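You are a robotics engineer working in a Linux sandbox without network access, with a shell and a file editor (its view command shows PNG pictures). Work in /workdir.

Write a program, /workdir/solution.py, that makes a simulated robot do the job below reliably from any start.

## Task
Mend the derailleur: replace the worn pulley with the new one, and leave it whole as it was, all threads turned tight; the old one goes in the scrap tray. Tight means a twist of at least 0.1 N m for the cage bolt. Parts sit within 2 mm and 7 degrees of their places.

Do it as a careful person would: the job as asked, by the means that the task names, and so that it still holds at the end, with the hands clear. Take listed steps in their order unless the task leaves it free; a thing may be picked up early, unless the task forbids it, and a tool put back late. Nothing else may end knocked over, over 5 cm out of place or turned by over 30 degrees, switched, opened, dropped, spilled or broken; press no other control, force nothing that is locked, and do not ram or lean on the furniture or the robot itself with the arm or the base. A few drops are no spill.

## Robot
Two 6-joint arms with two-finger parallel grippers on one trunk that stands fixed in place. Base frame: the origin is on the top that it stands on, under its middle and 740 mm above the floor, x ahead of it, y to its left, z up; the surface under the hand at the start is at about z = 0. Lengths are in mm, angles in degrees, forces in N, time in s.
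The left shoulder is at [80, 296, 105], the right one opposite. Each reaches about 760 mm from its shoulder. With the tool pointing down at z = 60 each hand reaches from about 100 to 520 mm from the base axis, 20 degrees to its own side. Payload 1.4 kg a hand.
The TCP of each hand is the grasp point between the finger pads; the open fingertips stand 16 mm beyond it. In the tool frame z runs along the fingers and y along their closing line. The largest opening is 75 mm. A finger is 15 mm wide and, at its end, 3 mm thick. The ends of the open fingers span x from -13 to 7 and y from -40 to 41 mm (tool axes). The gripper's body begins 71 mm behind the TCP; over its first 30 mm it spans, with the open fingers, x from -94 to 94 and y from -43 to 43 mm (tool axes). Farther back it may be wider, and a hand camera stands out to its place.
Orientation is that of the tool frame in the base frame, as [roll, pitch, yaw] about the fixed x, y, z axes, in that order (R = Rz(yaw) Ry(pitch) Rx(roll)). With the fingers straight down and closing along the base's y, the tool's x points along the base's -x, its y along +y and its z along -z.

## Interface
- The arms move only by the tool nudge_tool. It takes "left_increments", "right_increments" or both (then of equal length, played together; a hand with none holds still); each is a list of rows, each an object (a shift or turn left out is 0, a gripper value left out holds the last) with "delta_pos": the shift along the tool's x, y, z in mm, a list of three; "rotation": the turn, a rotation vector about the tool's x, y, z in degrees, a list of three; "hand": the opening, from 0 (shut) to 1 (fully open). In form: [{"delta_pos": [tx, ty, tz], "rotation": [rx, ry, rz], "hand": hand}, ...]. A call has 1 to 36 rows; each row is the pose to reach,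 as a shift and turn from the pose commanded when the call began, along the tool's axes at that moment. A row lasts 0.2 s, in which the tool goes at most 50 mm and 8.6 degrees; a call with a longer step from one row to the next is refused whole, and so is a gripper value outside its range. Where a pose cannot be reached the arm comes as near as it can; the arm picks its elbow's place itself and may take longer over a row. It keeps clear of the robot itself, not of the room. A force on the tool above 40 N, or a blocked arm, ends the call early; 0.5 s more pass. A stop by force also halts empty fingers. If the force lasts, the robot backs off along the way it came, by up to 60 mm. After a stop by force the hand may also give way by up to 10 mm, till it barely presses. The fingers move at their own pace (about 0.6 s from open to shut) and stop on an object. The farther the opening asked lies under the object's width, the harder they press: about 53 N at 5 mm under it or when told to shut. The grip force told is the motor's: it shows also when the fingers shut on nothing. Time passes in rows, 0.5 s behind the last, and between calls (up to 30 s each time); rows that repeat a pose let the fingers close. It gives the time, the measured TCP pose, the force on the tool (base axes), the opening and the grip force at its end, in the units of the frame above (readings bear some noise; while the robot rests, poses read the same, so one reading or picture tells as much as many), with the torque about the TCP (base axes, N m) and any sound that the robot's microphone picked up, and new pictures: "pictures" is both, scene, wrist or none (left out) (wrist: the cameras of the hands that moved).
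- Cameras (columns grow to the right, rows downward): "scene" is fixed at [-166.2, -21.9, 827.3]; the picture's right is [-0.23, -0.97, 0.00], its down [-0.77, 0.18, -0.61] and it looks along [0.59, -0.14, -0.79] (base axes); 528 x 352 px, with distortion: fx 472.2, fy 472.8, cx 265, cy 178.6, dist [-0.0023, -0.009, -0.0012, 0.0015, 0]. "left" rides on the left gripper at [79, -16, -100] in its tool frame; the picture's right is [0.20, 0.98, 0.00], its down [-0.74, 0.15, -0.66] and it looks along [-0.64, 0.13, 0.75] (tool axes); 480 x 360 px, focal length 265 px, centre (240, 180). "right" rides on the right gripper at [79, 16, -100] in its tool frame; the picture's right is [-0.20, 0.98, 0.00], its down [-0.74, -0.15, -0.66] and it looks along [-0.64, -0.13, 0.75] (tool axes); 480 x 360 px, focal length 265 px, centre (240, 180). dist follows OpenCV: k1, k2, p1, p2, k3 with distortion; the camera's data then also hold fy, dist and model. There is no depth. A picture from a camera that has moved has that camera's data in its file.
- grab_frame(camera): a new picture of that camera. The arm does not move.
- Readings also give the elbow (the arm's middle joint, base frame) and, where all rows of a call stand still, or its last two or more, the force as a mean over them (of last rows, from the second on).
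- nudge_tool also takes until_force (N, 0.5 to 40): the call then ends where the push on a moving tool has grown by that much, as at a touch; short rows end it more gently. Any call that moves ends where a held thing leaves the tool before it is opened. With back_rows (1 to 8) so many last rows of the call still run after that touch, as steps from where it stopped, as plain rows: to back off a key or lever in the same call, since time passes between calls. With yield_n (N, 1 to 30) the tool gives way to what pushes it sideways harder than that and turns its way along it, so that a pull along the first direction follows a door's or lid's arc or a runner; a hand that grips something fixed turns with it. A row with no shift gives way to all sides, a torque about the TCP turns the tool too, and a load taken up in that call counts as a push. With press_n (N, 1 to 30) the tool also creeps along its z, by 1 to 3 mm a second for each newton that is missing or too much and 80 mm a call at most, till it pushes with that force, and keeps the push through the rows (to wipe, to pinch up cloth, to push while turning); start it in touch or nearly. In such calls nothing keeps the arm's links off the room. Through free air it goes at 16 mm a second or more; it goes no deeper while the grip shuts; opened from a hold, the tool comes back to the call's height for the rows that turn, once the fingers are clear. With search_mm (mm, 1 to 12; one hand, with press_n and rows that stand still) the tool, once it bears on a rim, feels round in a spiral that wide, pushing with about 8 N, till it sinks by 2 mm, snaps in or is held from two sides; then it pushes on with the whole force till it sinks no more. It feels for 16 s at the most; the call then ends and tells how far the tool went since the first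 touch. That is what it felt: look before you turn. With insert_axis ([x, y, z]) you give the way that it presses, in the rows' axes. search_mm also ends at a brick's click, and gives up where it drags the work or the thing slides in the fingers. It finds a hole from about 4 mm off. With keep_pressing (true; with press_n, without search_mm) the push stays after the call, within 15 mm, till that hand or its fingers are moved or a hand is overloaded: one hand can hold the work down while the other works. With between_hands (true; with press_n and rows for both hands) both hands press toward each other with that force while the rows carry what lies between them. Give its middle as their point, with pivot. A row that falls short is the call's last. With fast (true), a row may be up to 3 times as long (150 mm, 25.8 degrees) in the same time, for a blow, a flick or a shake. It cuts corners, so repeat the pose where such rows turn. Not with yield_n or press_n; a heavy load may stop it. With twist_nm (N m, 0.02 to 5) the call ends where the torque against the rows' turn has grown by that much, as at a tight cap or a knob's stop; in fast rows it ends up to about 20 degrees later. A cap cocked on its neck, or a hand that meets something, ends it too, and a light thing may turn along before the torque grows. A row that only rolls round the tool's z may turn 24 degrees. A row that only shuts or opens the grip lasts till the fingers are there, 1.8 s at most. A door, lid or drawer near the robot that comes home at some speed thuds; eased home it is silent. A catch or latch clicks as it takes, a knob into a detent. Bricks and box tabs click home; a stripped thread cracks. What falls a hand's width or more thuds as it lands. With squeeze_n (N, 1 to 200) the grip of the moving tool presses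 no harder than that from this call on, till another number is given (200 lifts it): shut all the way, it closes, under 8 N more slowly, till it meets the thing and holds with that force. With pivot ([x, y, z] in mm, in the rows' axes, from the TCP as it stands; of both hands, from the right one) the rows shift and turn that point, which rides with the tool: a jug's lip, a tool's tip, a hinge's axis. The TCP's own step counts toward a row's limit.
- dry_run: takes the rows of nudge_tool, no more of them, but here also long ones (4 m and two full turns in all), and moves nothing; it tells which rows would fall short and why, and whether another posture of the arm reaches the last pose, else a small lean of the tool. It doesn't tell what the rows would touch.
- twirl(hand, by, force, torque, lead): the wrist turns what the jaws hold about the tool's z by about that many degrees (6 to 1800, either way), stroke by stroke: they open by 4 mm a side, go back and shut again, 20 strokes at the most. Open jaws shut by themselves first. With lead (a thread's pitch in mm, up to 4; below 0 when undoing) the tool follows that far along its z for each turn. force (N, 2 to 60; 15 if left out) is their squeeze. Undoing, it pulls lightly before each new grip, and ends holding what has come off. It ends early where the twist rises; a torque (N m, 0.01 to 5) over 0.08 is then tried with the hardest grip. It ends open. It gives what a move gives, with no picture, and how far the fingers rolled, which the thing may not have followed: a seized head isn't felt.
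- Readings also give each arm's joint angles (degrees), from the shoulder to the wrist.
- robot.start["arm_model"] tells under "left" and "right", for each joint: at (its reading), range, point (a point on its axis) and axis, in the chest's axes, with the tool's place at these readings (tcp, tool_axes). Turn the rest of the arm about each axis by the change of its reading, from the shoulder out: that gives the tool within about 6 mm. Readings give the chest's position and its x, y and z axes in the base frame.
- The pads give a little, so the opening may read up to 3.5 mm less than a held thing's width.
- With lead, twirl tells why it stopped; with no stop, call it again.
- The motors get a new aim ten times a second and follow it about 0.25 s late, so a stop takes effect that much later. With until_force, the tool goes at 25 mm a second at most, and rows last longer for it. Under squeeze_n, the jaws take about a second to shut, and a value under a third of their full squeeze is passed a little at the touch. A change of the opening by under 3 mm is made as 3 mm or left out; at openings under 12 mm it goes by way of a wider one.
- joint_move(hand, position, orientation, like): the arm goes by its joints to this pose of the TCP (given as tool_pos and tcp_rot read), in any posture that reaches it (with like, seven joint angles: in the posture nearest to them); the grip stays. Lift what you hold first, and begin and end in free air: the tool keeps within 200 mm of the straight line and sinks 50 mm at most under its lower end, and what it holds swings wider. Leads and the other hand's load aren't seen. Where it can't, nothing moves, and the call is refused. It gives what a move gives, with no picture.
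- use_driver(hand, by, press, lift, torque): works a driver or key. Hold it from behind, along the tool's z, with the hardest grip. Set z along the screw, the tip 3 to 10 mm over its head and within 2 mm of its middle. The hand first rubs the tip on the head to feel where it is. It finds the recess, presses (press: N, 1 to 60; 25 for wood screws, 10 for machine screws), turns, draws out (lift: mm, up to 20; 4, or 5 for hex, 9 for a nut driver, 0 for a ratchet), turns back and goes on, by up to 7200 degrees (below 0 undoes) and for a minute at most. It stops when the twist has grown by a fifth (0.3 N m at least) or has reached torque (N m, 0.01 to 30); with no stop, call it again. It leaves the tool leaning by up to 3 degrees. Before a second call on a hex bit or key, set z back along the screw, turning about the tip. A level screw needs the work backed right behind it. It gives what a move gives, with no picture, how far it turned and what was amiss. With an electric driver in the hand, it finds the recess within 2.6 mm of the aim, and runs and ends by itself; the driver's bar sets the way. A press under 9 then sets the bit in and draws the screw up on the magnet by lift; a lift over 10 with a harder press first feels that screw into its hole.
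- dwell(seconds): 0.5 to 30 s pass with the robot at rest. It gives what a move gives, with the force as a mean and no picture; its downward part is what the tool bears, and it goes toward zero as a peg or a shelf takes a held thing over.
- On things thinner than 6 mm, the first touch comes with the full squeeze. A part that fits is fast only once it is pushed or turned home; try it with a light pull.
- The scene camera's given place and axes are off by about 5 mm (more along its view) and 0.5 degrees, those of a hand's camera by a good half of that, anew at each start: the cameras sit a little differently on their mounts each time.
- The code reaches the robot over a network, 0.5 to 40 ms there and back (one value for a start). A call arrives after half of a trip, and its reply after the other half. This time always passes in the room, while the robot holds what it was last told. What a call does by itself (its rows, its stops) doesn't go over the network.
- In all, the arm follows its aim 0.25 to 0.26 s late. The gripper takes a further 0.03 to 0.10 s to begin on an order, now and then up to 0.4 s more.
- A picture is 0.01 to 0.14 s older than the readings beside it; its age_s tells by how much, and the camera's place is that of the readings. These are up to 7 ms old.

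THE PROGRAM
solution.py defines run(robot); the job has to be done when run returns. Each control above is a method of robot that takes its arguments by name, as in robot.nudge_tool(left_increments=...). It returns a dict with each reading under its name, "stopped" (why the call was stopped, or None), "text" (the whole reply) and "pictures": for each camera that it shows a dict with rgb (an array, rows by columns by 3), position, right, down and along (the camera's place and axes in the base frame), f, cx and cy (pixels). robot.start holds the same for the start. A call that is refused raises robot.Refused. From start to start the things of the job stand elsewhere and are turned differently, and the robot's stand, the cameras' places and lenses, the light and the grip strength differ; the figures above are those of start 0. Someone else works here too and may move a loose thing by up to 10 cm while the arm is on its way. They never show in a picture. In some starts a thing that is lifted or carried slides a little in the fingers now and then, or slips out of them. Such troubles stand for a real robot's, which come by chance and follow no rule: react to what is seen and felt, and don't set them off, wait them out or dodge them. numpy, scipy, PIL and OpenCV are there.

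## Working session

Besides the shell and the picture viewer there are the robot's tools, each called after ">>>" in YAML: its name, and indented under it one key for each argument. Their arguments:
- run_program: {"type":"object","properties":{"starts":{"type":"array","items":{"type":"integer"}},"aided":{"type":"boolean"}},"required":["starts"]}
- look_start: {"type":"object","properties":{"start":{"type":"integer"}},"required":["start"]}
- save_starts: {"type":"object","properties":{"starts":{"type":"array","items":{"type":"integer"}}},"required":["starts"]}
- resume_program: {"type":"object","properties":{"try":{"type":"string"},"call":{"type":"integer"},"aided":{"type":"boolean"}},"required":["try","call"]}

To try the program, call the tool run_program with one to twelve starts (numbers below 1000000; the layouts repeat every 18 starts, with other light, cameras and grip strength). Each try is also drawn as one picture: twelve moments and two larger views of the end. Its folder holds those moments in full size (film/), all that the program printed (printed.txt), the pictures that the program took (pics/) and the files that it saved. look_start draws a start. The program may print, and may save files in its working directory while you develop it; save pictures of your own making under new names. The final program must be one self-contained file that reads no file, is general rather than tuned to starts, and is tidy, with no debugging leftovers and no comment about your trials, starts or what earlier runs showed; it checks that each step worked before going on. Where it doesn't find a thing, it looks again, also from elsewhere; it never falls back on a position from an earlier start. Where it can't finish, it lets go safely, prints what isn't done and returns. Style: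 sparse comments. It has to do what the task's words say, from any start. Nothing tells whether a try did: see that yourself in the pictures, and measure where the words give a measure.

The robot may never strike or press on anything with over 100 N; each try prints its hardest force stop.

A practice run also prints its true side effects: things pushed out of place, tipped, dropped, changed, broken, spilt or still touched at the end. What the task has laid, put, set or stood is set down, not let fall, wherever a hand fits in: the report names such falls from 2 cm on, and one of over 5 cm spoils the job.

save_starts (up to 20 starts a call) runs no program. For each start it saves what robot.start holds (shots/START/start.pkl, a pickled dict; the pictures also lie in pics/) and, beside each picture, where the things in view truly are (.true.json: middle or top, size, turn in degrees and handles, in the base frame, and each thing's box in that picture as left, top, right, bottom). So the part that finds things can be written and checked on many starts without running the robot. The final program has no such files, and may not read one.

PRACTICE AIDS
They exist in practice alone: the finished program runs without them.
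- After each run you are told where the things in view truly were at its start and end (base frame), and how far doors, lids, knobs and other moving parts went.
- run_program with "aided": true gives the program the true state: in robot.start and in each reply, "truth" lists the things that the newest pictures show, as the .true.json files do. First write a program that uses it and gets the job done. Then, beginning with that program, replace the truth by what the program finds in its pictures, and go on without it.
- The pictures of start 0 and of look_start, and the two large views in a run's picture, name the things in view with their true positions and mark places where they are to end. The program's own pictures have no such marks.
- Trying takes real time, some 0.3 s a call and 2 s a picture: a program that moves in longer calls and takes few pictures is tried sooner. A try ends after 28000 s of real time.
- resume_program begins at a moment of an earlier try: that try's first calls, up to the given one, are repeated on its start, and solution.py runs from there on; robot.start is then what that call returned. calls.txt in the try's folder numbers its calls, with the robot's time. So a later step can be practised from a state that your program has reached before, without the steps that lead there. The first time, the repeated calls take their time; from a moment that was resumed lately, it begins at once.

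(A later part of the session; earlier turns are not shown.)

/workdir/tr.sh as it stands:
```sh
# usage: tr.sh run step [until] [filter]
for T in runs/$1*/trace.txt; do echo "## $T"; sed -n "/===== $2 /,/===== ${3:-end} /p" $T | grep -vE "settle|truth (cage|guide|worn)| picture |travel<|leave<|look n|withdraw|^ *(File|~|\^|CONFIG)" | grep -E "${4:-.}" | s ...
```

```bash
cd /workdir; f() { grep -vE " picture |truth (guide|worn)" | sed 's/Mz [-0-9.]* //; s/  */ /g; s/\[ /[/g; s/<fit_new//; s/<return_plate//' | cut -c1-${1:-140}; }; for r in runs/033_start{3,4,10,12,15}; do echo "## $r"; grep -E "^[0-9]+ [0-9]+s (move|rub|fingers<release)<put_on" $r/trace.txt | f | sed 's/F \[[^]]* \([-0-9.]*\)\]/Fz \1/'; done; echo; grep -B3 -A1 "stopped.*limit" runs/033_start10/trace.txt | f 220; echo; sed -n '/===== 6 /,/PRINT/p' runs/033_start12/trace.txt | grep -v settle | f | tail -32
```

```text
## runs/033_start3
340 430s move<put_on 7 [71. -0.6 78.4 0.9 -0.9 48.6] Fz -0.1 w 22.4 
341 432s move<put_on 8 [71.6 -0.4 69.5 1.2 -1.1 48.7] Fz 3.5 w 22.4 
342 433s fingers<release<put_on 3 [71.5 -0.6 69.4 1.1 -1.1 48.7] Fz 1.8 w 36.4 
404 486s move<put_on 7 [36.8 -0.1 76.9 0.3 -0.2 -1.1] Fz 4.1 w 4.2 
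405 486s move<put_on 1 [36.2 -0.1 77.1 0.1 0.1 -0.8] Fz 2.4 w 4.2 
406 488s fingers<release<put_on 3 [36.3 0.2 76.6 0.2 -0.1 -0.9] Fz 2.0 w 14.0 
## runs/033_start4
388 486s move<put_on 8 [71.7 0.9 77.8 1.3 -0.1 58.6] Fz 1.2 w 20.6 
389 488s move<put_on 8 [72.6 0.5 69.9 1.4 -0.2 58.5] Fz 2.3 w 20.6 
390 490s fingers<release<put_on 3 [72.3 0.7 70. 1.6 0.2 58.4] Fz 2.4 w 35.7 
447 540s move<put_on 7 [37.1 -0.6 77.9 0. 1.1 -0.4] Fz 3.9 w 3.8 
448 540s move<put_on 1 [36.8 -0.3 77.8 0. 1.1 -0.4] Fz 3.3 w 3.8 
449 542s fingers<release<put_on 3 [36.8 0.6 77.2 0.2 1.1 -0.6] Fz 1.2 w 14.0 
## runs/033_start10
392 471s move<put_on 8 [70.5 -0.3 78.1 1.9 -0. 47.2] Fz -0.6 w 22.1 
393 473s move<put_on 8 [71.1 0.3 69.3 1.9 0. 47.1] Fz 6.0 w 22.1 
394 474s fingers<release<put_on 3 [70.4 0.7 69.6 2.1 0.4 47. ] Fz 3.1 w 36.2 
456 527s move<put_on 6 [36.6 0.4 76.9 0.1 0.3 -0.6] Fz 5.3 w 4.2 
457 527s move<put_on 1 [36.4 0.6 77. 0.1 0.3 -0.5] Fz 5.6 w 4.2 
458 529s fingers<release<put_on 3 [36.2 1.7 76.5 0.5 -0.1 -0.7] Fz 4.1 w 14.1 
## runs/033_start12
449 514s move<put_on 7 [71.6 -0.9 74.9 0.5 -0.5 57.9] Fz 1.0 w 22.2 
450 517s move<put_on 9 [71.8 -0.8 68.3 0.9 -1. 57.7] Fz 3.4 w 22.2 
451 518s fingers<release<put_on 3 [72. -1. 67.9 0.8 -0.9 57.8] Fz 2.3 w 36.3 
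515 572s move<put_on 7 [32.8 -0.2 78. 0.5 2.6 -1.2] Fz 11.3 w 4.1 
516 580s rub<put_on 36 [32.1 0.5 78.3 1. 2.9 -1.2] Fz 7.3 w 4.1 
517 587s rub<put_on 36 [32.3 0.6 78.2 1.1 2.9 -1.3] Fz 5.0 w 4.1 
518 595s rub<put_on 36 [32.6 0.8 78.2 1.2 2.9 -1.3] Fz 4.5 w 4.1 
519 596s move<put_on 3 [32.5 0.8 78.2 1.2 2.8 -1.3] Fz 8.6 w 4.1 
520 597s fingers<release<put_on 3 [33.3 2. 77.3 1.2 3. -1.3] Fz 5.9 w 14.1 
## runs/033_start15
507 582s move<put_on 6 [73.7 2. 78.5 0.9 0. 54.1] Fz 0.0 w 20.8 
508 584s move<put_on 8 [74.1 2.1 70.4 1.2 -0.3 54.1] Fz 2.1 w 20.8 
509 585s fingers<release<put_on 3 [73.7 1.7 68.8 1.3 -0.4 54.1] Fz 0.9 w 35.7 
571 636s move<put_on 5 [35.5 -0.6 79.9 0.5 1.9 -0.6] Fz 4.7 w 4.0 
572 644s rub<put_on 36 [35.8 1. 80.4 0.2 2.2 -0.6] Fz 3.3 w 4.0 
573 651s rub<put_on 36 [34.3 0.7 78.2 0.3 2.4 -0.7] Fz -0.7 w 4.0 
574 659s rub<put_on 36 [34.7 0.2 77.8 0.3 1.9 -0.4] Fz -1.1 w 4.0 
575 660s move<put_on 2 [34.2 1.1 77.4 0.4 1.8 -0.7] Fz 1.8 w 4.0 
576 661s fingers<release<put_on 3 [34.9 0.2 77.2 0.4 1.9 -0.7] Fz 0.6 w 13.9 

1016 1224s move<settle<grip_head<tighten 1 [71.8 0.2 77.2 0. -0. 55. ] F [-0.5, 0.5, -0.5] w 16.3 
1017 1225s fingers<grip_head<tighten 3 [72.1 -0.1 77.3 -0. -0.1 55. ] F [-1.0, -0.3, -0.7] w 12.5 
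1018 1226s fingers<grip_head<tighten 3 [72. 0.1 77.3 -0. -0.1 55. ] F [-0.6, 0.5, -1.5] w 16.3 
1019 1227s fingers<grip_head<tighten 3 [72.3 -0.8 78.6 -0. -0.1 55. ] F [1.0, 1.0, 1.2] w 6.6 stopped in row 1 (right hand): the force on the tool passed its limit at 40 N (the readings are from after the stop); the comm
1020 1228s roll<twist<tighten 4 [72. -0.9 78.5 -0.2 -0.1 54.5] F [-1.4, 0.0, -1.0] w 6.6 

485 549s travel<put_on 7 [35.3 -0.1 101. 0.2 0.5 -0.6] F [0.7, -0.3, 0.1] w 4.1 
 truth cage plate [36.8 -0. 105. ] -46.0 1
 truth cage bolt [2.8 0. 100. ] -25.0 1
 truth cage bolt [75. 0. 99.] -34.0 1
 fit_part n 29 1.0 plate in hand [-1.6 0.4 0.6] axis [0.8 -0.3] 179.2
 look n 48 0.74 corr [0.4 -0.7 0.8 -0.1 0.1 -0.1] at [36.1 -0.4 101.8 0.1 0.5 -0.7]
487 550s move<servo<put_on 1 [32.2 -0.9 85.3 -0.7 1.3 -1.1] F [2.5, -0.2, 0.7] w 4.1 
 truth cage plate [33.9 0. 92. ] -46.0 1
 truth cage bolt [0. 1.4 87. ] -25.0 1
 truth cage bolt [72.1 0. 85. ] -34.0 1
 fit_part n 27 0.9 plate in hand [-1.9 0.4 0.8] axis [1.9 -0.2] 179.0
 look n 45 0.73 corr [0. 0.5 0.8 0. 0.1 0.1] at [33.2 0.2 88.1 -0.1 1. -1. ]
495 555s move<servo<put_on 1 [33.5 -0.1 86.5 -0.1 2. -1.2] F [-2.0, 1.2, -0.5] w 4.1 
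 truth cage plate [34.6 0.7 89. ] -46.0 2
 truth cage bolt [0.7 0.7 84. ] -25.0 2
 truth cage bolt [71.4 0.7 82. ] -34.0 2
 fit_part n 27 0.9 plate in hand [-2. 0.4 0.8] axis [2.6 -0.2] 178.9
 look n 50 0.76 corr [-0. 0.8 0.9 -0.1 0.1 0.1] at [33.8 0. 85.2 -0.1 2. -1.2]
515 572s move<put_on 7 [32.8 -0.2 78. 0.5 2.6 -1.2] F [0.8, -0.6, 11.3] w 4.1 
516 580s rub<put_on 36 [32.1 0.5 78.3 1. 2.9 -1.2] F [-0.6, -2.0, 7.3] w 4.1 
517 587s rub<put_on 36 [32.3 0.6 78.2 1.1 2.9 -1.3] F [-1.3, -0.1, 5.0] w 4.1 
518 595s rub<put_on 36 [32.6 0.8 78.2 1.2 2.9 -1.3] F [-2.4, -0.7, 4.5] w 4.1 
519 596s move<put_on 3 [32.5 0.8 78.2 1.2 2.8 -1.3] F [-0.3, -0.3, 8.6] w 4.1 
520 597s fingers<release<put_on 3 [33.3 2. 77.3 1.2 3. -1.3] F [0.9, -0.8, 5.9] w 14.1 
521 599s shift<put_on 5 [33.6 0.6 86.2 0.2 3.5 -1.5] F [-2.6, -0.3, -0.9] w 14.1 
522 600s move<leave<inspect 2 [33.2 0.2 104.6 -0.3 3.9 -1.5] F [0.3, -0.6, -0.6] w 14.1 
523 603s travel<inspect 13 [36.8 -2.3 100.5 -0.7 0.3 89.4] F [-1.9, -0.4, -0.6] w 75.1 
 truth cage plate [33.9 0. 83. ] -47.0 0
 truth cage bolt [-0.7 0.7 79. ] -23.0 0
 look n 80 0.66 corr [-0.1 0.6 0.4 0.1 -0.1 -0. ] at [36.3 -2. 100.9 -0.6 0.2 89.4]
 fit_part n 16 0.36 plate None
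PRINT Setback: the cage plate is not seen on its seat.
```

```bash
cd /workdir; ls; wc -l src/*.py; cat mk.sh; cat config.py; cat src/a_geom.py
```

```text
__pycache__
build.py
config.py
dev.py
edges.py
mk.sh
mont.py
off.py
old
pics
pv.py
runs
shots
solution.py
src
start0
sub.py
sv.py
t1.py
t2.py
t3.py
t4.py
t5.py
tmp
tr.sh
   227 src/a_geom.py
   161 src/b_vision.py
   215 src/c_arm.py
   137 src/d_find.py
   239 src/e_job.py
   466 src/f_job.py
    13 src/x1.py
    32 src/x10.py
    34 src/x11.py
    29 src/x12.py
    24 src/x13.py
    30 src/x14.py
    21 src/x15.py
    30 src/x16.py
    32 src/x17.py
    13 src/x18.py
    17 src/x2.py
    24 src/x3.py
    29 src/x4.py
    19 src/x5.py
    23 src/x6.py
    20 src/x7.py
    27 src/x8.py
    28 src/x9.py
    88 src/x_base.py
    92 src/z_dev.py
  2070 total
cd /workdir; python3 build.py d_find.py e_job.py f_job.py $1 && python3 -m py_compile solution.py

"""Replaces a derailleur's worn pulley with the right hand, guided by its hand camera."""
from itertools import chain

import cv2
import numpy as np
from scipy.spatial.transform import Rotation

UP = np.array([0., 0., 1.])
TIP = 16.0
OPEN = 75.0
CAMERA_POS = np.array([79., 16., -100.])
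CAMERA_ROT = Rotation.from_matrix(np.array(
    [[-0.2021, 0.9794, 0.0], [-0.7383, -0.1524, -0.657], [-0.6434, -0.1328, 0.7539]]).T).as_matrix()


class Trouble(Exception):
    pass


def turn(vector):
    return Rotation.from_rotvec(vector, degrees=True).as_matrix()


def turn_vector(matrix):
    return Rotation.from_matrix(matrix).as_rotvec(degrees=True)


def spin(angle):
    return turn([0, 0, angle])


def unit(v):
    return np.asarray(v, float) / (np.linalg.norm(v) + 1e-12)


def heading(v):
    return float(np.degrees(np.arctan2(v[1], v[0])))


def wrap(angle, period=360.0):
    return (angle + period / 2) % period - period / 2


def down(yaw):
    """Fingers down; the camera then looks toward the heading yaw."""
    return spin(yaw) @ np.diag([-1., 1., -1.])


class Pose:
    def __init__(self, p=(0, 0, 0), R=np.eye(3)):
        self.p, self.R = np.array(p, float), np.array(R, float)

    def __matmul__(self, other):
        return Pose(self.p + self.R @ other.p, self.R @ other.R)

    def __call__(self, points):
        return np.asarray(points, float) @ self.R.T + self.p

    def inverse(self):
        return Pose(-self.R.T @ self.p, self.R.T)

    def plus(self, step):
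        """Shifted by step[:3] and turned on the spot by step[3:6], both in the outer axes."""
        return Pose(self.p + step[:3], turn(step[3:6]) @ self.R)

    def minus(self, other):
        return np.r_[self.p - other.p, turn_vector(self.R @ other.R.T)]

    def shifted(self, by):
        return Pose(self.p + by, self.R)

    def raised(self, by):
        return Pose(self.p + UP * by, self.R)

    def at_height(self, z):
        return Pose([self.p[0], self.p[1], z], self.R)

    @property
    def tilt(self):
        return float(np.degrees(np.arccos(min(1.0, abs(self.R[2, 2])))))


def line(a, b, n):
    return [a.plus(b.minus(a) * k / n) for k in range(1, n + 1)]


# ---------------------------------------------------------------- outlines

BRIGHT, DARK = np.full(3, 1 / 3), np.full(3, -1 / 3)
STEEL_ON_BLUE = np.array([0.6, 0.3, 0.0])
BLUE_ON_TABLE = np.array([-0.8, 0.0, 0.4])
RED = np.array([0.65, -0.7, 0.0])


class Edges:
    """Points on outlines that run anticlockwise, with tangents and the colour step from outside to inside.
    The top of a side wall (wall 1) counts only where that wall is turned away, its foot (-1) only where it shows."""

    def __init__(self, points, tangents, step, name, wall=1):
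        n = len(points)
        self.points, self.tangents = np.asarray(points, float), np.asarray(tangents, float)
        self.step = np.broadcast_to(step, (n, 3))
        self.name = np.broadcast_to(np.asarray(name, object), n)
        self.wall = np.broadcast_to(wall, n)

    def fields(self):
        return self.points, self.tangents, self.step, self.name, self.wall

    def __add__(self, other):
        return Edges(*(np.concatenate(pair) for pair in zip(self.fields(), other.fields())))

    def __getitem__(self, which):
        return Edges(*(field[which] for field in self.fields()))

    def placed(self, pose):
        return Edges(pose(self.points), self.tangents @ pose.R.T, self.step, self.name, self.wall)


def join(parts):
    parts = list(parts)
    return sum(parts[1:], parts[0])


def path(corners, counts, step, name, wall=1, trim=0.1):
    corners = np.asarray(corners, float)
    points, tangents = [], []
    for a, b, n in zip(corners[:-1], corners[1:], np.broadcast_to(counts, len(corners) - 1)):
        for k in range(n):
            points.append(a + (b - a) * (trim + (1 - 2 * trim) * (k + 0.5) / n))
            tangents.append(unit(b - a))
    return Edges(points, tangents, step, name, wall)


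def arc(centre, radius, n, step, name, wall=1, span=(0, 360)):
    a = np.radians(span[0] + (span[1] - span[0]) * (np.arange(n) + 0.5) / n)
    return Edges(np.c_[np.cos(a), np.sin(a), 0 * a] * radius + centre,
                 np.c_[-np.sin(a), np.cos(a), 0 * a], step, name, wall)


def hexagon(centre, flat, n, step, name):
    a = np.radians(30 + 60 * np.arange(7))
    return path(np.c_[np.cos(a), np.sin(a), 0 * a] * flat / 0.866 + centre, n, step, name, trim=0.15)


def teeth(z, tip, tip_half, root_half, step, name):
    tooth = path([[20, -root_half, z], [tip, -tip_half, z], [tip, tip_half, z], [20, root_half, z]],
                 [2, 1, 2], step, name, trim=0.15)
    return join(tooth.placed(Pose(R=spin(k * TOOTH))) for k in range(11))


# The derailleur's frame: origin on the table under the guide pulley, x toward the other pulley.
TOOTH = 360 / 11
SPAN = 72.0
PULLEY_Z, PLATE_Z, HEAD_Z, RIB_Z = 62.0, 76.0, 81.0, 87.0
STAND = join([hexagon([x, y, 10.2], 4.4, 2, STEEL_ON_BLUE, 'screw') for x in (-38, 59.7) for y in (28.3, 91.2)]
             + [hexagon([18, 78, 47.35], 6.4, 3, BRIGHT, 'knuckle'),
                path([[-49, 16.9, 6.6], [71.2, 16.9, 6.6], [71.2, 102.2, 6.6], [-49, 102.2, 6.6], [-49, 16.9, 6.6]],
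                     14, BLUE_ON_TABLE, 'base', trim=0.03)])
STAND_COVER = [(64, (0, 0), (0, 0), 26), (60, (0, 0), (SPAN, 0), 11), (58, (-17, 14), (-17, 14), 16),
               (45, (-17, 14), (18, 78), 15), (32, (-17, 14), (18, 78), 16), (20, (18, 78), (18, 78), 13),
               (38, (18, 78), (46, 88), 5)]
# Pulleys have their origin at the foot of the bore, the plate at the middle of its top face.
GUIDE = teeth(6.68, 26.05, 1.78, 2.7, BRIGHT, 'guide')
WORN = teeth(6.5, 24.78, 0.78, 1.54, DARK, 'worn') + join(
    arc([0, 0, z], 17.3, 11, DARK, 'worn', wall) for z, wall in ((6.5, 1), (3.5, -1)))
NEW = teeth(6.65, 26.0, 1.66, 2.6, RED, 'new') + arc([0, 0, 10.65], 9.04, 20, -RED, 'ring', wall=0)
PLATE = join([arc([-SPAN / 2, 0, 0], 14.7, 30, BRIGHT, 'plate', span=(37, 323)),
              arc([SPAN / 2, 0, 0], 14.7, 30, BRIGHT, 'plate', span=(-143, 143)),
              path([[-20, -7.8, 0], [20, -7.8, 0]], 12, BRIGHT, 'plate', trim=0),
              path([[20, 7.8, 0], [-20, 7.8, 0]], 12, BRIGHT, 'plate', trim=0)])
INNER = join([arc([SPAN, 0, 62], 12.7, 24, DARK, 'inner', span=(-135, 135)),
              path([[29, -7.8, 62], [60, -7.8, 62]], 8, DARK, 'inner', trim=0),
              path([[60, 7.8, 62], [29, 7.8, 62]], 8, DARK, 'inner', trim=0)])
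PLATE_COVER = [(-1, (-36, 0), (-36, 0), 16), (-1, (36, 0), (36, 0), 16), (-1, (-36, 0), (36, 0), 9)] + [
    (z, (-11, 0), (11, 0), 3.5) for z in (4, 8, 11)]
PLATE_SEAT = Pose([SPAN / 2, 0, PLATE_Z])
FLANGE = arc([0, 0, 0.6], 6.67, 24, DARK, 'flange', wall=0)
# The finger on the tool's +y side, shut: far root, far tip, near tip, outer tip, knee, shoulder.
FINGER = np.array([[-51.1, 1.87, -37.4], [-6.6, 0, 15.2], [5.45, 0.2, 15.95], [6.14, 2.64, 16.1],
                   [6.2, 7.45, -11.3], [6.4, 23.6, -50.3]])
# Upright columns, each given as height, two ends and radius.
STAND_SOLIDS = [(73, (0, 0), (0, 0), 26.5), (76, (0, 0), (SPAN, 0), 13), (59, (-17, 14), (-17, 14), 17),
                (48, (-17, 14), (18, 78), 17), (43, (18, 78), (48, 89), 7), (43, (18, 78), (14, 104), 7)]
LEAFLET_SIZE, LEAFLET_FACE = (420, 265), unit([0, -2, 1])


def off_line(points, a, b):
    """Level distances from a segment."""
    d, points = np.subtract(b, a), points[..., :2] - a
    along = np.clip(points @ d / (d @ d + 1e-9), 0, 1)
    return np.linalg.norm(points - along[..., None] * d, axis=-1)


def covered(points, eye, cover):
    """Which points lie behind level capsules, each given as height, two ends and radius."""
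    hidden = np.zeros(len(points), bool)
    for z, a, b, radius in cover:
        t = (z - points[:, 2]) / (eye[2] - points[:, 2])
        hidden |= (t > 1e-3) & (off_line(points + t[:, None] * (eye - points), a, b) < radius)
    return hidden


def moved_cover(cover, pose):
    return [(pose([*a, z])[2], pose([*a, z])[:2], pose([*b, z])[:2], r) for z, a, b, r in cover]


def finger_edges(width):
    parts = []
    for side in (-1, 1):
        corners = (FINGER + [0, width / 2, 0]) * [1, side, 1]
        corners[0] = corners[1] + 0.7 * (corners[0] - corners[1])
        far = int(width > (15 if side < 0 else 50))
        part = path(corners, [40 * far, 6 * far, 2 * (width > 8), 14, 24], DARK, 'finger', 0, 0.08)
        part.tangents = part.tangents * -side
        parts.append(part)
    return join(parts)


def hand_points(width):
    """Points on fingers, body, camera and wrist, in the fingertips' frame."""
    sections = (0, 7, 3), (13, 18, 5), (27, 30, 8), (40, 41, 13), (53, 52, 19), (66, 94, 24)
    fingers = [[x, side * (width / 2 + y), -back] for back, far, thick in sections
               for x in np.linspace(-far, 6.5, 2 + far // 16) for side in (-1, 1) for y in (0, thick)]
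    body = [[x, y, -back] for x in range(-94, 11, 26) for y in (-43, -15, 15, 43) for back in (87, 117)]
    camera = [[x, y, -back] for x in (40, 72, 102) for y in (0, 32) for back in (108, 141)]
    wrist = [[x - 44, y, -back] for x, y in ((40, 0), (-40, 0), (0, 40), (0, -40)) for back in (150, 190, 230)]
    return np.array(fingers + body + camera + wrist, float)
```

```bash
cd /workdir; cat src/b_vision.py; cat src/c_arm.py
```

```text
# ---------------------------------------------------------------- fitting outlines to pictures

class Picture:
    def __init__(self, data, width=OPEN):
        self.rgb = np.asarray(data['rgb'])
        self.image = cv2.GaussianBlur(self.rgb.astype(np.float32), (0, 0), 0.7)
        self.gain = np.clip(110 / (cv2.GaussianBlur(self.image.mean(2), (0, 0), 3) + 10), 1, 3)
        self.f, self.centre = float(data['f']), np.array([data['cx'], data['cy']], float)
        self.width = width
        self.blocked = np.zeros(self.rgb.shape[:2], np.uint8)
        self.camera = None

    def pixels(self, points):
        """Of points in the camera's frame."""
        return self.centre + self.f * points[..., :2] / np.maximum(points[..., 2:], 1.0)

    def project(self, points):
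        return self.pixels(self.camera.inverse()(points))

    def colours(self, pixels, order=cv2.INTER_CUBIC):
        at = (pixels - 0.5).astype(np.float32)
        return cv2.remap(self.image, at[..., 0], at[..., 1], order, borderMode=cv2.BORDER_REPLICATE)

    def cells(self, pixels):
        at = np.clip(pixels, 0, np.subtract(self.blocked.shape[::-1], 1)).astype(int)
        return at[..., 1], at[..., 0]

    def free(self, pixels):
        inside = (pixels > 3) & (pixels < np.subtract(self.blocked.shape[::-1], 3))
        return inside.all(-1) & (self.blocked[self.cells(pixels)] == 0)

    def block(self, points, margin=3):
        """Masks the hull of points in the camera's frame."""
        hull = cv2.convexHull(np.round(self.pixels(points)).astype(np.int32))
        cv2.fillConvexPoly(self.blocked, hull, 1)
        cv2.polylines(self.blocked, [hull], True, 1, 2 * margin)

    def block_fingers(self, mount):
        body = np.vstack([FINGER, [[6, 26, -70], [-55, 0, -60], [6, 0, -62]]]) + [0, self.width / 2, -TIP]
        for side in (-1, 1):
            for piece in ([0, 1, 2, 3, 4, 8], [0, 4, 5, 6, 7, 8]):
                self.block(mount.inverse()(body[piece] * [1, side, 1]))
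        self.blocked[int(self.centre[1] + 0.39 * self.f):] = 1

    def outline(self, edges, view, cover=()):
        """Pixels, outward normals and visibility of edges whose frame lies at view in the camera's."""
        pixels = self.pixels(view(edges.points))
        along = self.pixels(view(edges.points + 0.1 * edges.tangents)) - pixels
        along /= np.linalg.norm(along, axis=1, keepdims=True) + 1e-12
        eye = view.inverse().p
        sight = eye - edges.points
        facing = (edges.tangents[:, 1] * sight[:, 0] - edges.tangents[:, 0] * sight[:, 1]) / sight[:, 2]
        seen = self.free(pixels) & ~covered(edges.points, eye, cover) & (edges.wall * (facing - 0.08) <= 0)
        return pixels, along[:, ::-1] * [-1, 1], seen

    def find_steps(self, pixels, normals, step, reach):
        """Offsets along the normals to the best colour steps, and their strengths."""
        s = np.arange(-reach - 1, reach + 1.01, 0.5)
        line = pixels[:, None] + s[None, :, None] * normals[:, None]
        across = (normals[:, ::-1] * [1, -1])[:, None]
        profile = np.einsum('nsc,nc->ns', sum(self.colours(line + k * across) for k in (-0.7, 0, 0.7)) / 3, step)
        slope = profile[:, :-2] - profile[:, 2:]
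        left, middle, right, s = slope[:, :-2], slope[:, 1:-1], slope[:, 2:], s[2:-2]
        score = np.where((middle >= left) & (middle >= right), middle * np.exp(-0.6 * (s / reach) ** 2), 0)
        best = np.arange(len(pixels)), score.argmax(1)
        bend = np.minimum(left[best] - 2 * middle[best] + right[best], -1e-6)
        offset = s[best[1]] + np.clip(0.25 * (left[best] - right[best]) / bend, -0.5, 0.5)
        return offset, np.where(score[best] > 0, middle[best], 0) * self.gain[self.cells(pixels)]

    def match(self, pixels, normals, step, shifts):
        """How well an outline agrees with the picture at each of the shifts, from -1 to 1."""
        at = pixels[None] + shifts[:, None]
        change = self.colours(at - 1.3 * normals, cv2.INTER_LINEAR) - self.colours(at + 1.3 * normals, cv2.INTER_LINEAR)
        return (np.tanh(np.einsum('knc,nc->kn', change, step) * self.gain[self.cells(at)] / 35) * self.free(at)).mean(1)


def pixel_grid(reach, pitch=1.0):
    s = np.arange(-reach, reach + 0.01, pitch)
    return np.stack(np.meshgrid(s, s), -1).reshape(-1, 2)


class Fit:
    """Least squares for parameters x, from the prior x = 0 with the given covariance.
    layout(x) lists (picture, edges, view, cover) for all that is to be matched."""
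    NOISE = 0.3

    def __init__(self, layout, covariance, search=0, reaches=(3, 2, 1.5, 1.5)):
        self.layout = layout
        self.prior = np.linalg.inv(covariance)
        self.x = np.zeros(len(covariance))
        self.information = np.zeros_like(self.prior)
        self.names, self.good = np.zeros(0, object), np.zeros(0, bool)
        shift = self.best_shift(search) if search else 0.0
        for reach in reaches:
            self.improve(reach, shift)
            shift = 0.0
        self.covariance = np.linalg.inv(self.prior + self.information)

    def best_shift(self, search):
        shifts = pixel_grid(search, 1.0 if search < 10 else 1.5)
        total = -0.02 * (shifts ** 2).sum(1) / search ** 2
        for picture, edges, view, cover in self.layout(self.x):
            pixels, normals, seen = picture.outline(edges, view, cover)
            if seen.any():
                total = total + seen.sum() / 100 * picture.match(pixels[seen], normals[seen], edges.step[seen], shifts)
        return shifts[total.argmax()]

    def pixels(self, x):
        return np.vstack([picture.pixels(view(edges.points)) for picture, edges, view, _ in self.layout(x)])

    def improve(self, reach, shift):
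        rows = []
        for picture, edges, view, cover in self.layout(self.x):
            pixels, normals, seen = picture.outline(edges, view, cover)
            pixels = pixels + shift
            offset, strength = picture.find_steps(pixels, normals, edges.step, reach)
            rows.append((pixels + offset[:, None] * normals, normals, seen & picture.free(pixels), strength,
                         np.sign(edges.step.sum(1).round(2)), edges.name))
        found, normals, seen, strength, glare, names = (np.concatenate(column) for column in zip(*rows))
        now = self.pixels(self.x)
        slopes = np.stack([((self.pixels(self.x + 0.01 * d) - now) * normals).sum(1) / 0.01
                           for d in np.eye(len(self.x))] + [glare], 1)
        gap = ((found - now) * normals).sum(1)
        # The last unknown is how far bright things spread over dark ones.
        prior = np.pad(self.prior, (0, 1))
        prior[-1, -1] = 1 / 0.2 ** 2
        trust = seen * np.clip((strength - 5) / 8, 0, 1)
        noise = max(self.NOISE, reach / 5)
        weight = trust / noise ** 2
        for _ in range(5):
            normal = slopes.T @ (slopes * weight[:, None])
            step = np.linalg.solve(normal + prior, slopes.T @ (weight * gap) - prior @ np.r_[self.x, 0])
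            miss = gap - slopes @ step
            weight = trust / noise ** 2 / (1 + (miss / (1.5 * noise)) ** 2) ** 2
        self.x = self.x + step[:-1]
        self.information = normal[:-1, :-1] - np.outer(normal[:-1, -1], normal[-1, :-1]) / (normal + prior)[-1, -1]
        self.names, self.good = names[seen], ((trust > 0.3) & (abs(miss) < 0.6))[seen]

    def count(self, *names):
        return int(self.good[np.isin(self.names, names)].sum() if names else self.good.sum())

    def share(self, *names):
        return self.count(*names) / max(1, np.isin(self.names, names).sum() if names else len(self.good))


def spread(*sigmas):
    return np.diag(np.square(np.hstack(sigmas), dtype=float))


def find_mount(pictures):
    """The camera's pose in the fingertips' frame, from the outlines of the fingers."""
    nominal = Pose(CAMERA_POS - [0, 0, TIP], CAMERA_ROT)
    fingers = [finger_edges(picture.width).placed(Pose([0, 0, -TIP])) for picture in pictures]
    start = nominal
    for search, reaches in ((16, (5, 4, 3)), (0, (3, 2, 1.5, 1.5))):
        fit = Fit(lambda x: [(picture, edges, start.plus(x).inverse(), ()) for picture, edges in zip(pictures, fingers)],
                  spread([4] * 3, [0.2] * 3), search, reaches)
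        start = Pose(start.plus(fit.x).p, nominal.R) if search else start.plus(fit.x)
    return start, fit.share()


# ---------------------------------------------------------------- the arm

def strides(way, pace):
    return max(np.linalg.norm(way[:3]) / pace, np.linalg.norm(way[3:]) / 7.5)


class Chain:
    JOINTS = [0, 1, 3, 4, 5, 6]
    STRETCHED = 36.0

    def __init__(self, start):
        model, chest = start['arm_model']['right'], np.array(start['chest position'])
        self.at, self.limits, points, axes = (np.array(model[key], float)[self.JOINTS]
                                              for key in ('at', 'range', 'point', 'axis'))
        self.points, self.axes = points + chest, axes / np.linalg.norm(axes, axis=1, keepdims=True)
        tool = Rotation.from_matrix(np.array(model['tool_axes']).T).as_matrix()
        self.tip = Pose(model['tcp'] + chest, tool) @ Pose([0, 0, TIP])
        self.foot = self.points[0] * [1, 1, 0]

    def forward(self, q):
        """The fingertips' pose and its slopes by the joint angles."""
        link, joints = Pose(), []
        for point, axis, angle in zip(self.points, self.axes, q - self.at):
            joints.append((link(point), link.R @ axis))
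            R = cv2.Rodrigues(axis * np.radians(angle))[0]
            link = link @ Pose(point - R @ point, R)
        tip = link @ self.tip
        points, axes = (np.array(column) for column in zip(*joints))
        return tip, np.hstack([np.radians(np.cross(axes, tip.p - points)), axes]).T

    def solve(self, goal):
        """Joint angles for a pose, and by how many degrees they keep clear of their ends."""
        base = heading(goal.p - self.foot)
        q = np.array([base, 25, 80, 65, 90, wrap(base - heading(-goal.R[:, 0]))])
        for _ in range(25):
            tip, slopes = self.forward(q)
            miss = goal.minus(tip)
            if abs(miss).max() < 0.05:
                ends = np.minimum(q - self.limits[:, 0], self.limits[:, 1] - q)
                return q, min(ends.min(), q[2] - self.STRETCHED)
            step = np.linalg.solve(slopes.T @ slopes + 1e-3 * np.eye(6), slopes.T @ miss)
            q = q + step / max(1, abs(step).max() / 15)
        return q, -90.0


class Arm:
    """The right arm. Poses are those of the fingertips' middle; what the motors read is corrected by
    offsets that are learnt from pictures of the derailleur."""
    SLACK = np.array([0.13, 0.06, 0.06, 0.08, 0.1, 0.12])
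    SOFT = 0.4
    FRICTION = np.array([0.12, 0.27, 0.27, 0.11, 0.17, 0.17])

    def __init__(self, robot):
        self.robot, self.reply = robot, robot.start
        self.chain = Chain(robot.start)
        self.mount = Pose(CAMERA_POS - [0, 0, TIP], CAMERA_ROT)
        self.offsets = np.zeros(18)
        self.doubt = spread([0.5, 0.7, 0.7, 1.2, 1.2, 1.5], [10, 10, 5], [1, 1, 4], [1.2] * 3, [0.7] * 3)
        self.slack = np.zeros(6)
        self.aim = self.reading
        self.load = self.held = None

    @property
    def reading(self):
        R = Rotation.from_euler('xyz', self.reply['right_tcp_rot'], degrees=True).as_matrix()
        return Pose(self.reply['right_tool_pos'], R) @ Pose([0, 0, TIP])

    @property
    def joints(self):
        return np.array(self.reply['right_joint angles'])[Chain.JOINTS]

    @property
    def width(self):
        return float(self.reply['right_width'])

    @property
    def force(self):
        return np.array(self.reply['right_contact_force'])

    @property
    def pose(self):
        return self.reading.plus(self.sensitivity(self.joints) @ self.offsets + self.slack)

    def sensitivity(self, q):
        tip, slopes = self.chain.forward(q)
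        lever = np.radians(np.cross(np.eye(3), tip.p - self.chain.foot - [300, 0, 80])).T
        none = np.zeros((3, 3))
        return np.hstack([slopes, np.block([[np.eye(3), lever, tip.R, none], [none, np.eye(3), none, tip.R]])])

    def slack_spread(self):
        slopes = self.chain.forward(self.joints)[1] * self.SLACK
        return slopes @ slopes.T + spread([0.12] * 3, [0.05] * 3)

    def uncertainty(self):
        A = self.sensitivity(self.joints)
        return A @ self.doubt @ A.T + self.slack_spread()

    def learn(self, pose, covariance):
        A = self.sensitivity(self.joints)
        gain = self.doubt @ A.T @ np.linalg.inv(A @ self.doubt @ A.T + self.slack_spread() + covariance)
        self.offsets = self.offsets + gain @ (pose.minus(self.reading) - A @ self.offsets)
        self.doubt = self.doubt - gain @ A @ self.doubt + 1e-4 * np.eye(18)

    def believe(self, pose):
        self.slack = pose.minus(self.reading) - self.sensitivity(self.joints) @ self.offsets

    def as_read(self, goal):
        return goal.plus(-self.sensitivity(self.chain.solve(goal)[0]) @ self.offsets - self.slack)

    def room(self, goal):
        return self.chain.solve(self.as_read(goal))[1]

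    def picture(self):
        picture = Picture(self.robot.grab_frame(camera='right')['pictures']['right'], self.width)
        picture.camera = self.pose @ self.mount
        picture.block_fingers(self.mount)
        return picture

    def play(self, aims, widths=None, touching=False, **options):
        """Sends commanded poses, one a row, and keeps track of where the command ends."""
        back = Pose([0, 0, -TIP])
        origin, rows = (self.aim @ back).inverse(), []
        for aim, width in zip(aims, np.broadcast_to(widths, len(aims))):
            step = origin @ aim @ back
            rows.append({'delta_pos': step.p.tolist(), 'rotation': turn_vector(step.R).tolist()})
            if width is not None:
                rows[-1]['hand'] = float(np.clip(width / OPEN, 0, 1))
        self.reply = self.robot.nudge_tool(right_increments=rows, **options)
        if self.cut_short:
            way = [pose for a, b in zip([self.aim] + aims, aims) for pose in line(a, b, 8)]
            aims = [min(way, key=lambda pose: np.linalg.norm(pose.minus(self.reading)))]
        self.aim = aims[-1]
        if not touching:
            self.lag = np.clip(self.lag, -1.3 * self.FRICTION, 1.3 * self.FRICTION)
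        if self.load and self.width < 0.6 * self.load.width:
            raise Trouble(f'the {self.unload().name} slipped out of the fingers')
        if self.reply['stopped'] and not touching:
            raise Trouble('the hand met something on its way')

    def unload(self):
        part, self.load = self.load, None
        part.pose = self.pose @ self.held
        return part

    @property
    def cut_short(self):
        return bool(self.reply['stopped']) or 'out of reach' in self.reply['text']

    @property
    def lag(self):
        """How far each joint trails its command."""
        return np.linalg.solve(self.chain.forward(self.joints)[1], self.aim.minus(self.reading))

    @lag.setter
    def lag(self, lag):
        self.aim = self.reading.plus(self.chain.forward(self.joints)[1] @ lag)

    def go(self, aim, width=None, pace=25.0, hold=0, **options):
        n = int(strides(aim.minus(self.aim), pace)) + 1
        self.play(line(self.aim, aim, min(n, 36 - hold)) + [aim] * hold, width, **options)

    def shift(self, by, width=None, **options):
        self.go(self.aim.shifted(by), width, **options)

    def move(self, goal, width=None, touching=False, **options):
        """A straight move that leads each joint by its friction."""
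        if np.abs(goal.minus(self.pose)).max() > 12:
            self.slack = np.zeros(6)
        aim = self.as_read(goal)
        slopes = self.chain.forward(self.chain.solve(aim)[0])[1]
        travel = np.linalg.solve(slopes, aim.minus(self.reading))
        share = np.clip(abs(travel) / self.SOFT, 0, 1)
        lead = share * self.FRICTION * np.sign(travel) + (1 - share) * np.clip(self.lag, -self.FRICTION, self.FRICTION)
        self.go(aim.plus(slopes @ lead), width, touching=touching, **options)
        if not touching and not self.cut_short:
            self.lag += np.where(abs(travel) > 0.6, 0.6, 0) * (lead - self.lag)

    def travel(self, goal, width=None):
        """A move through free air in which the joints turn evenly."""
        self.slack = np.zeros(6)
        pace, width = (15, None) if self.load else (25, width)
        a, b = (self.chain.solve(pose)[0] for pose in (self.aim, self.as_read(goal)))
        way = [self.chain.forward(q)[0] for q in np.linspace(a, b, 9)]
        n = int(8 * max(strides(q.minus(p), pace) for p, q in zip(way, way[1:]))) + 1
        aims = [self.chain.forward(q)[0] for q in np.linspace(a, b, n + 1)[1:]]
        for k in range(0, n, 36):
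            self.play(aims[k:k + 36], width)

    def settle(self, goal, within=0.5, tries=6, pace=25.0):
        for _ in range(tries):
            miss = goal.minus(self.pose)
            if np.linalg.norm(miss[:3] * [1, 1, 0.7]) < within and np.linalg.norm(miss[3:]) < 0.8:
                return
            self.move(goal, pace=pace)

    def fingers(self, width, **options):
        self.play([self.aim] * 3, width, touching=True, **options)

    def roll(self, angle, rise=0.0, pace=20.0, **options):
        """Turns about the fingers' axis, anticlockwise as seen from above."""
        start, n = self.pose, min(35, int(abs(angle) / pace) + 1)
        zero, aims = self.as_read(start).p, []
        for share in np.arange(1, n + 1) / n:
            turned = Pose(R=spin(-angle * share))
            shift = self.as_read((start @ turned).raised(rise * share)).p - zero
            aims.append((self.aim @ turned).shifted(shift))
        self.play(aims + aims[-1:], **options)

    def rub(self, goal, reach, press):
        """Slides to and fro through a pose, first toward it and then other ways, bearing down by press mm."""
        aim, first = self.as_read(goal).raised(-press), heading(goal.p - self.pose.p)
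        self.play([aim.shifted(spin(first + 60 * (k // 12)) @ [reach * np.sin((k + 1) * np.pi / 6), 0, 0])
                   for k in range(36)], touching=True)
```

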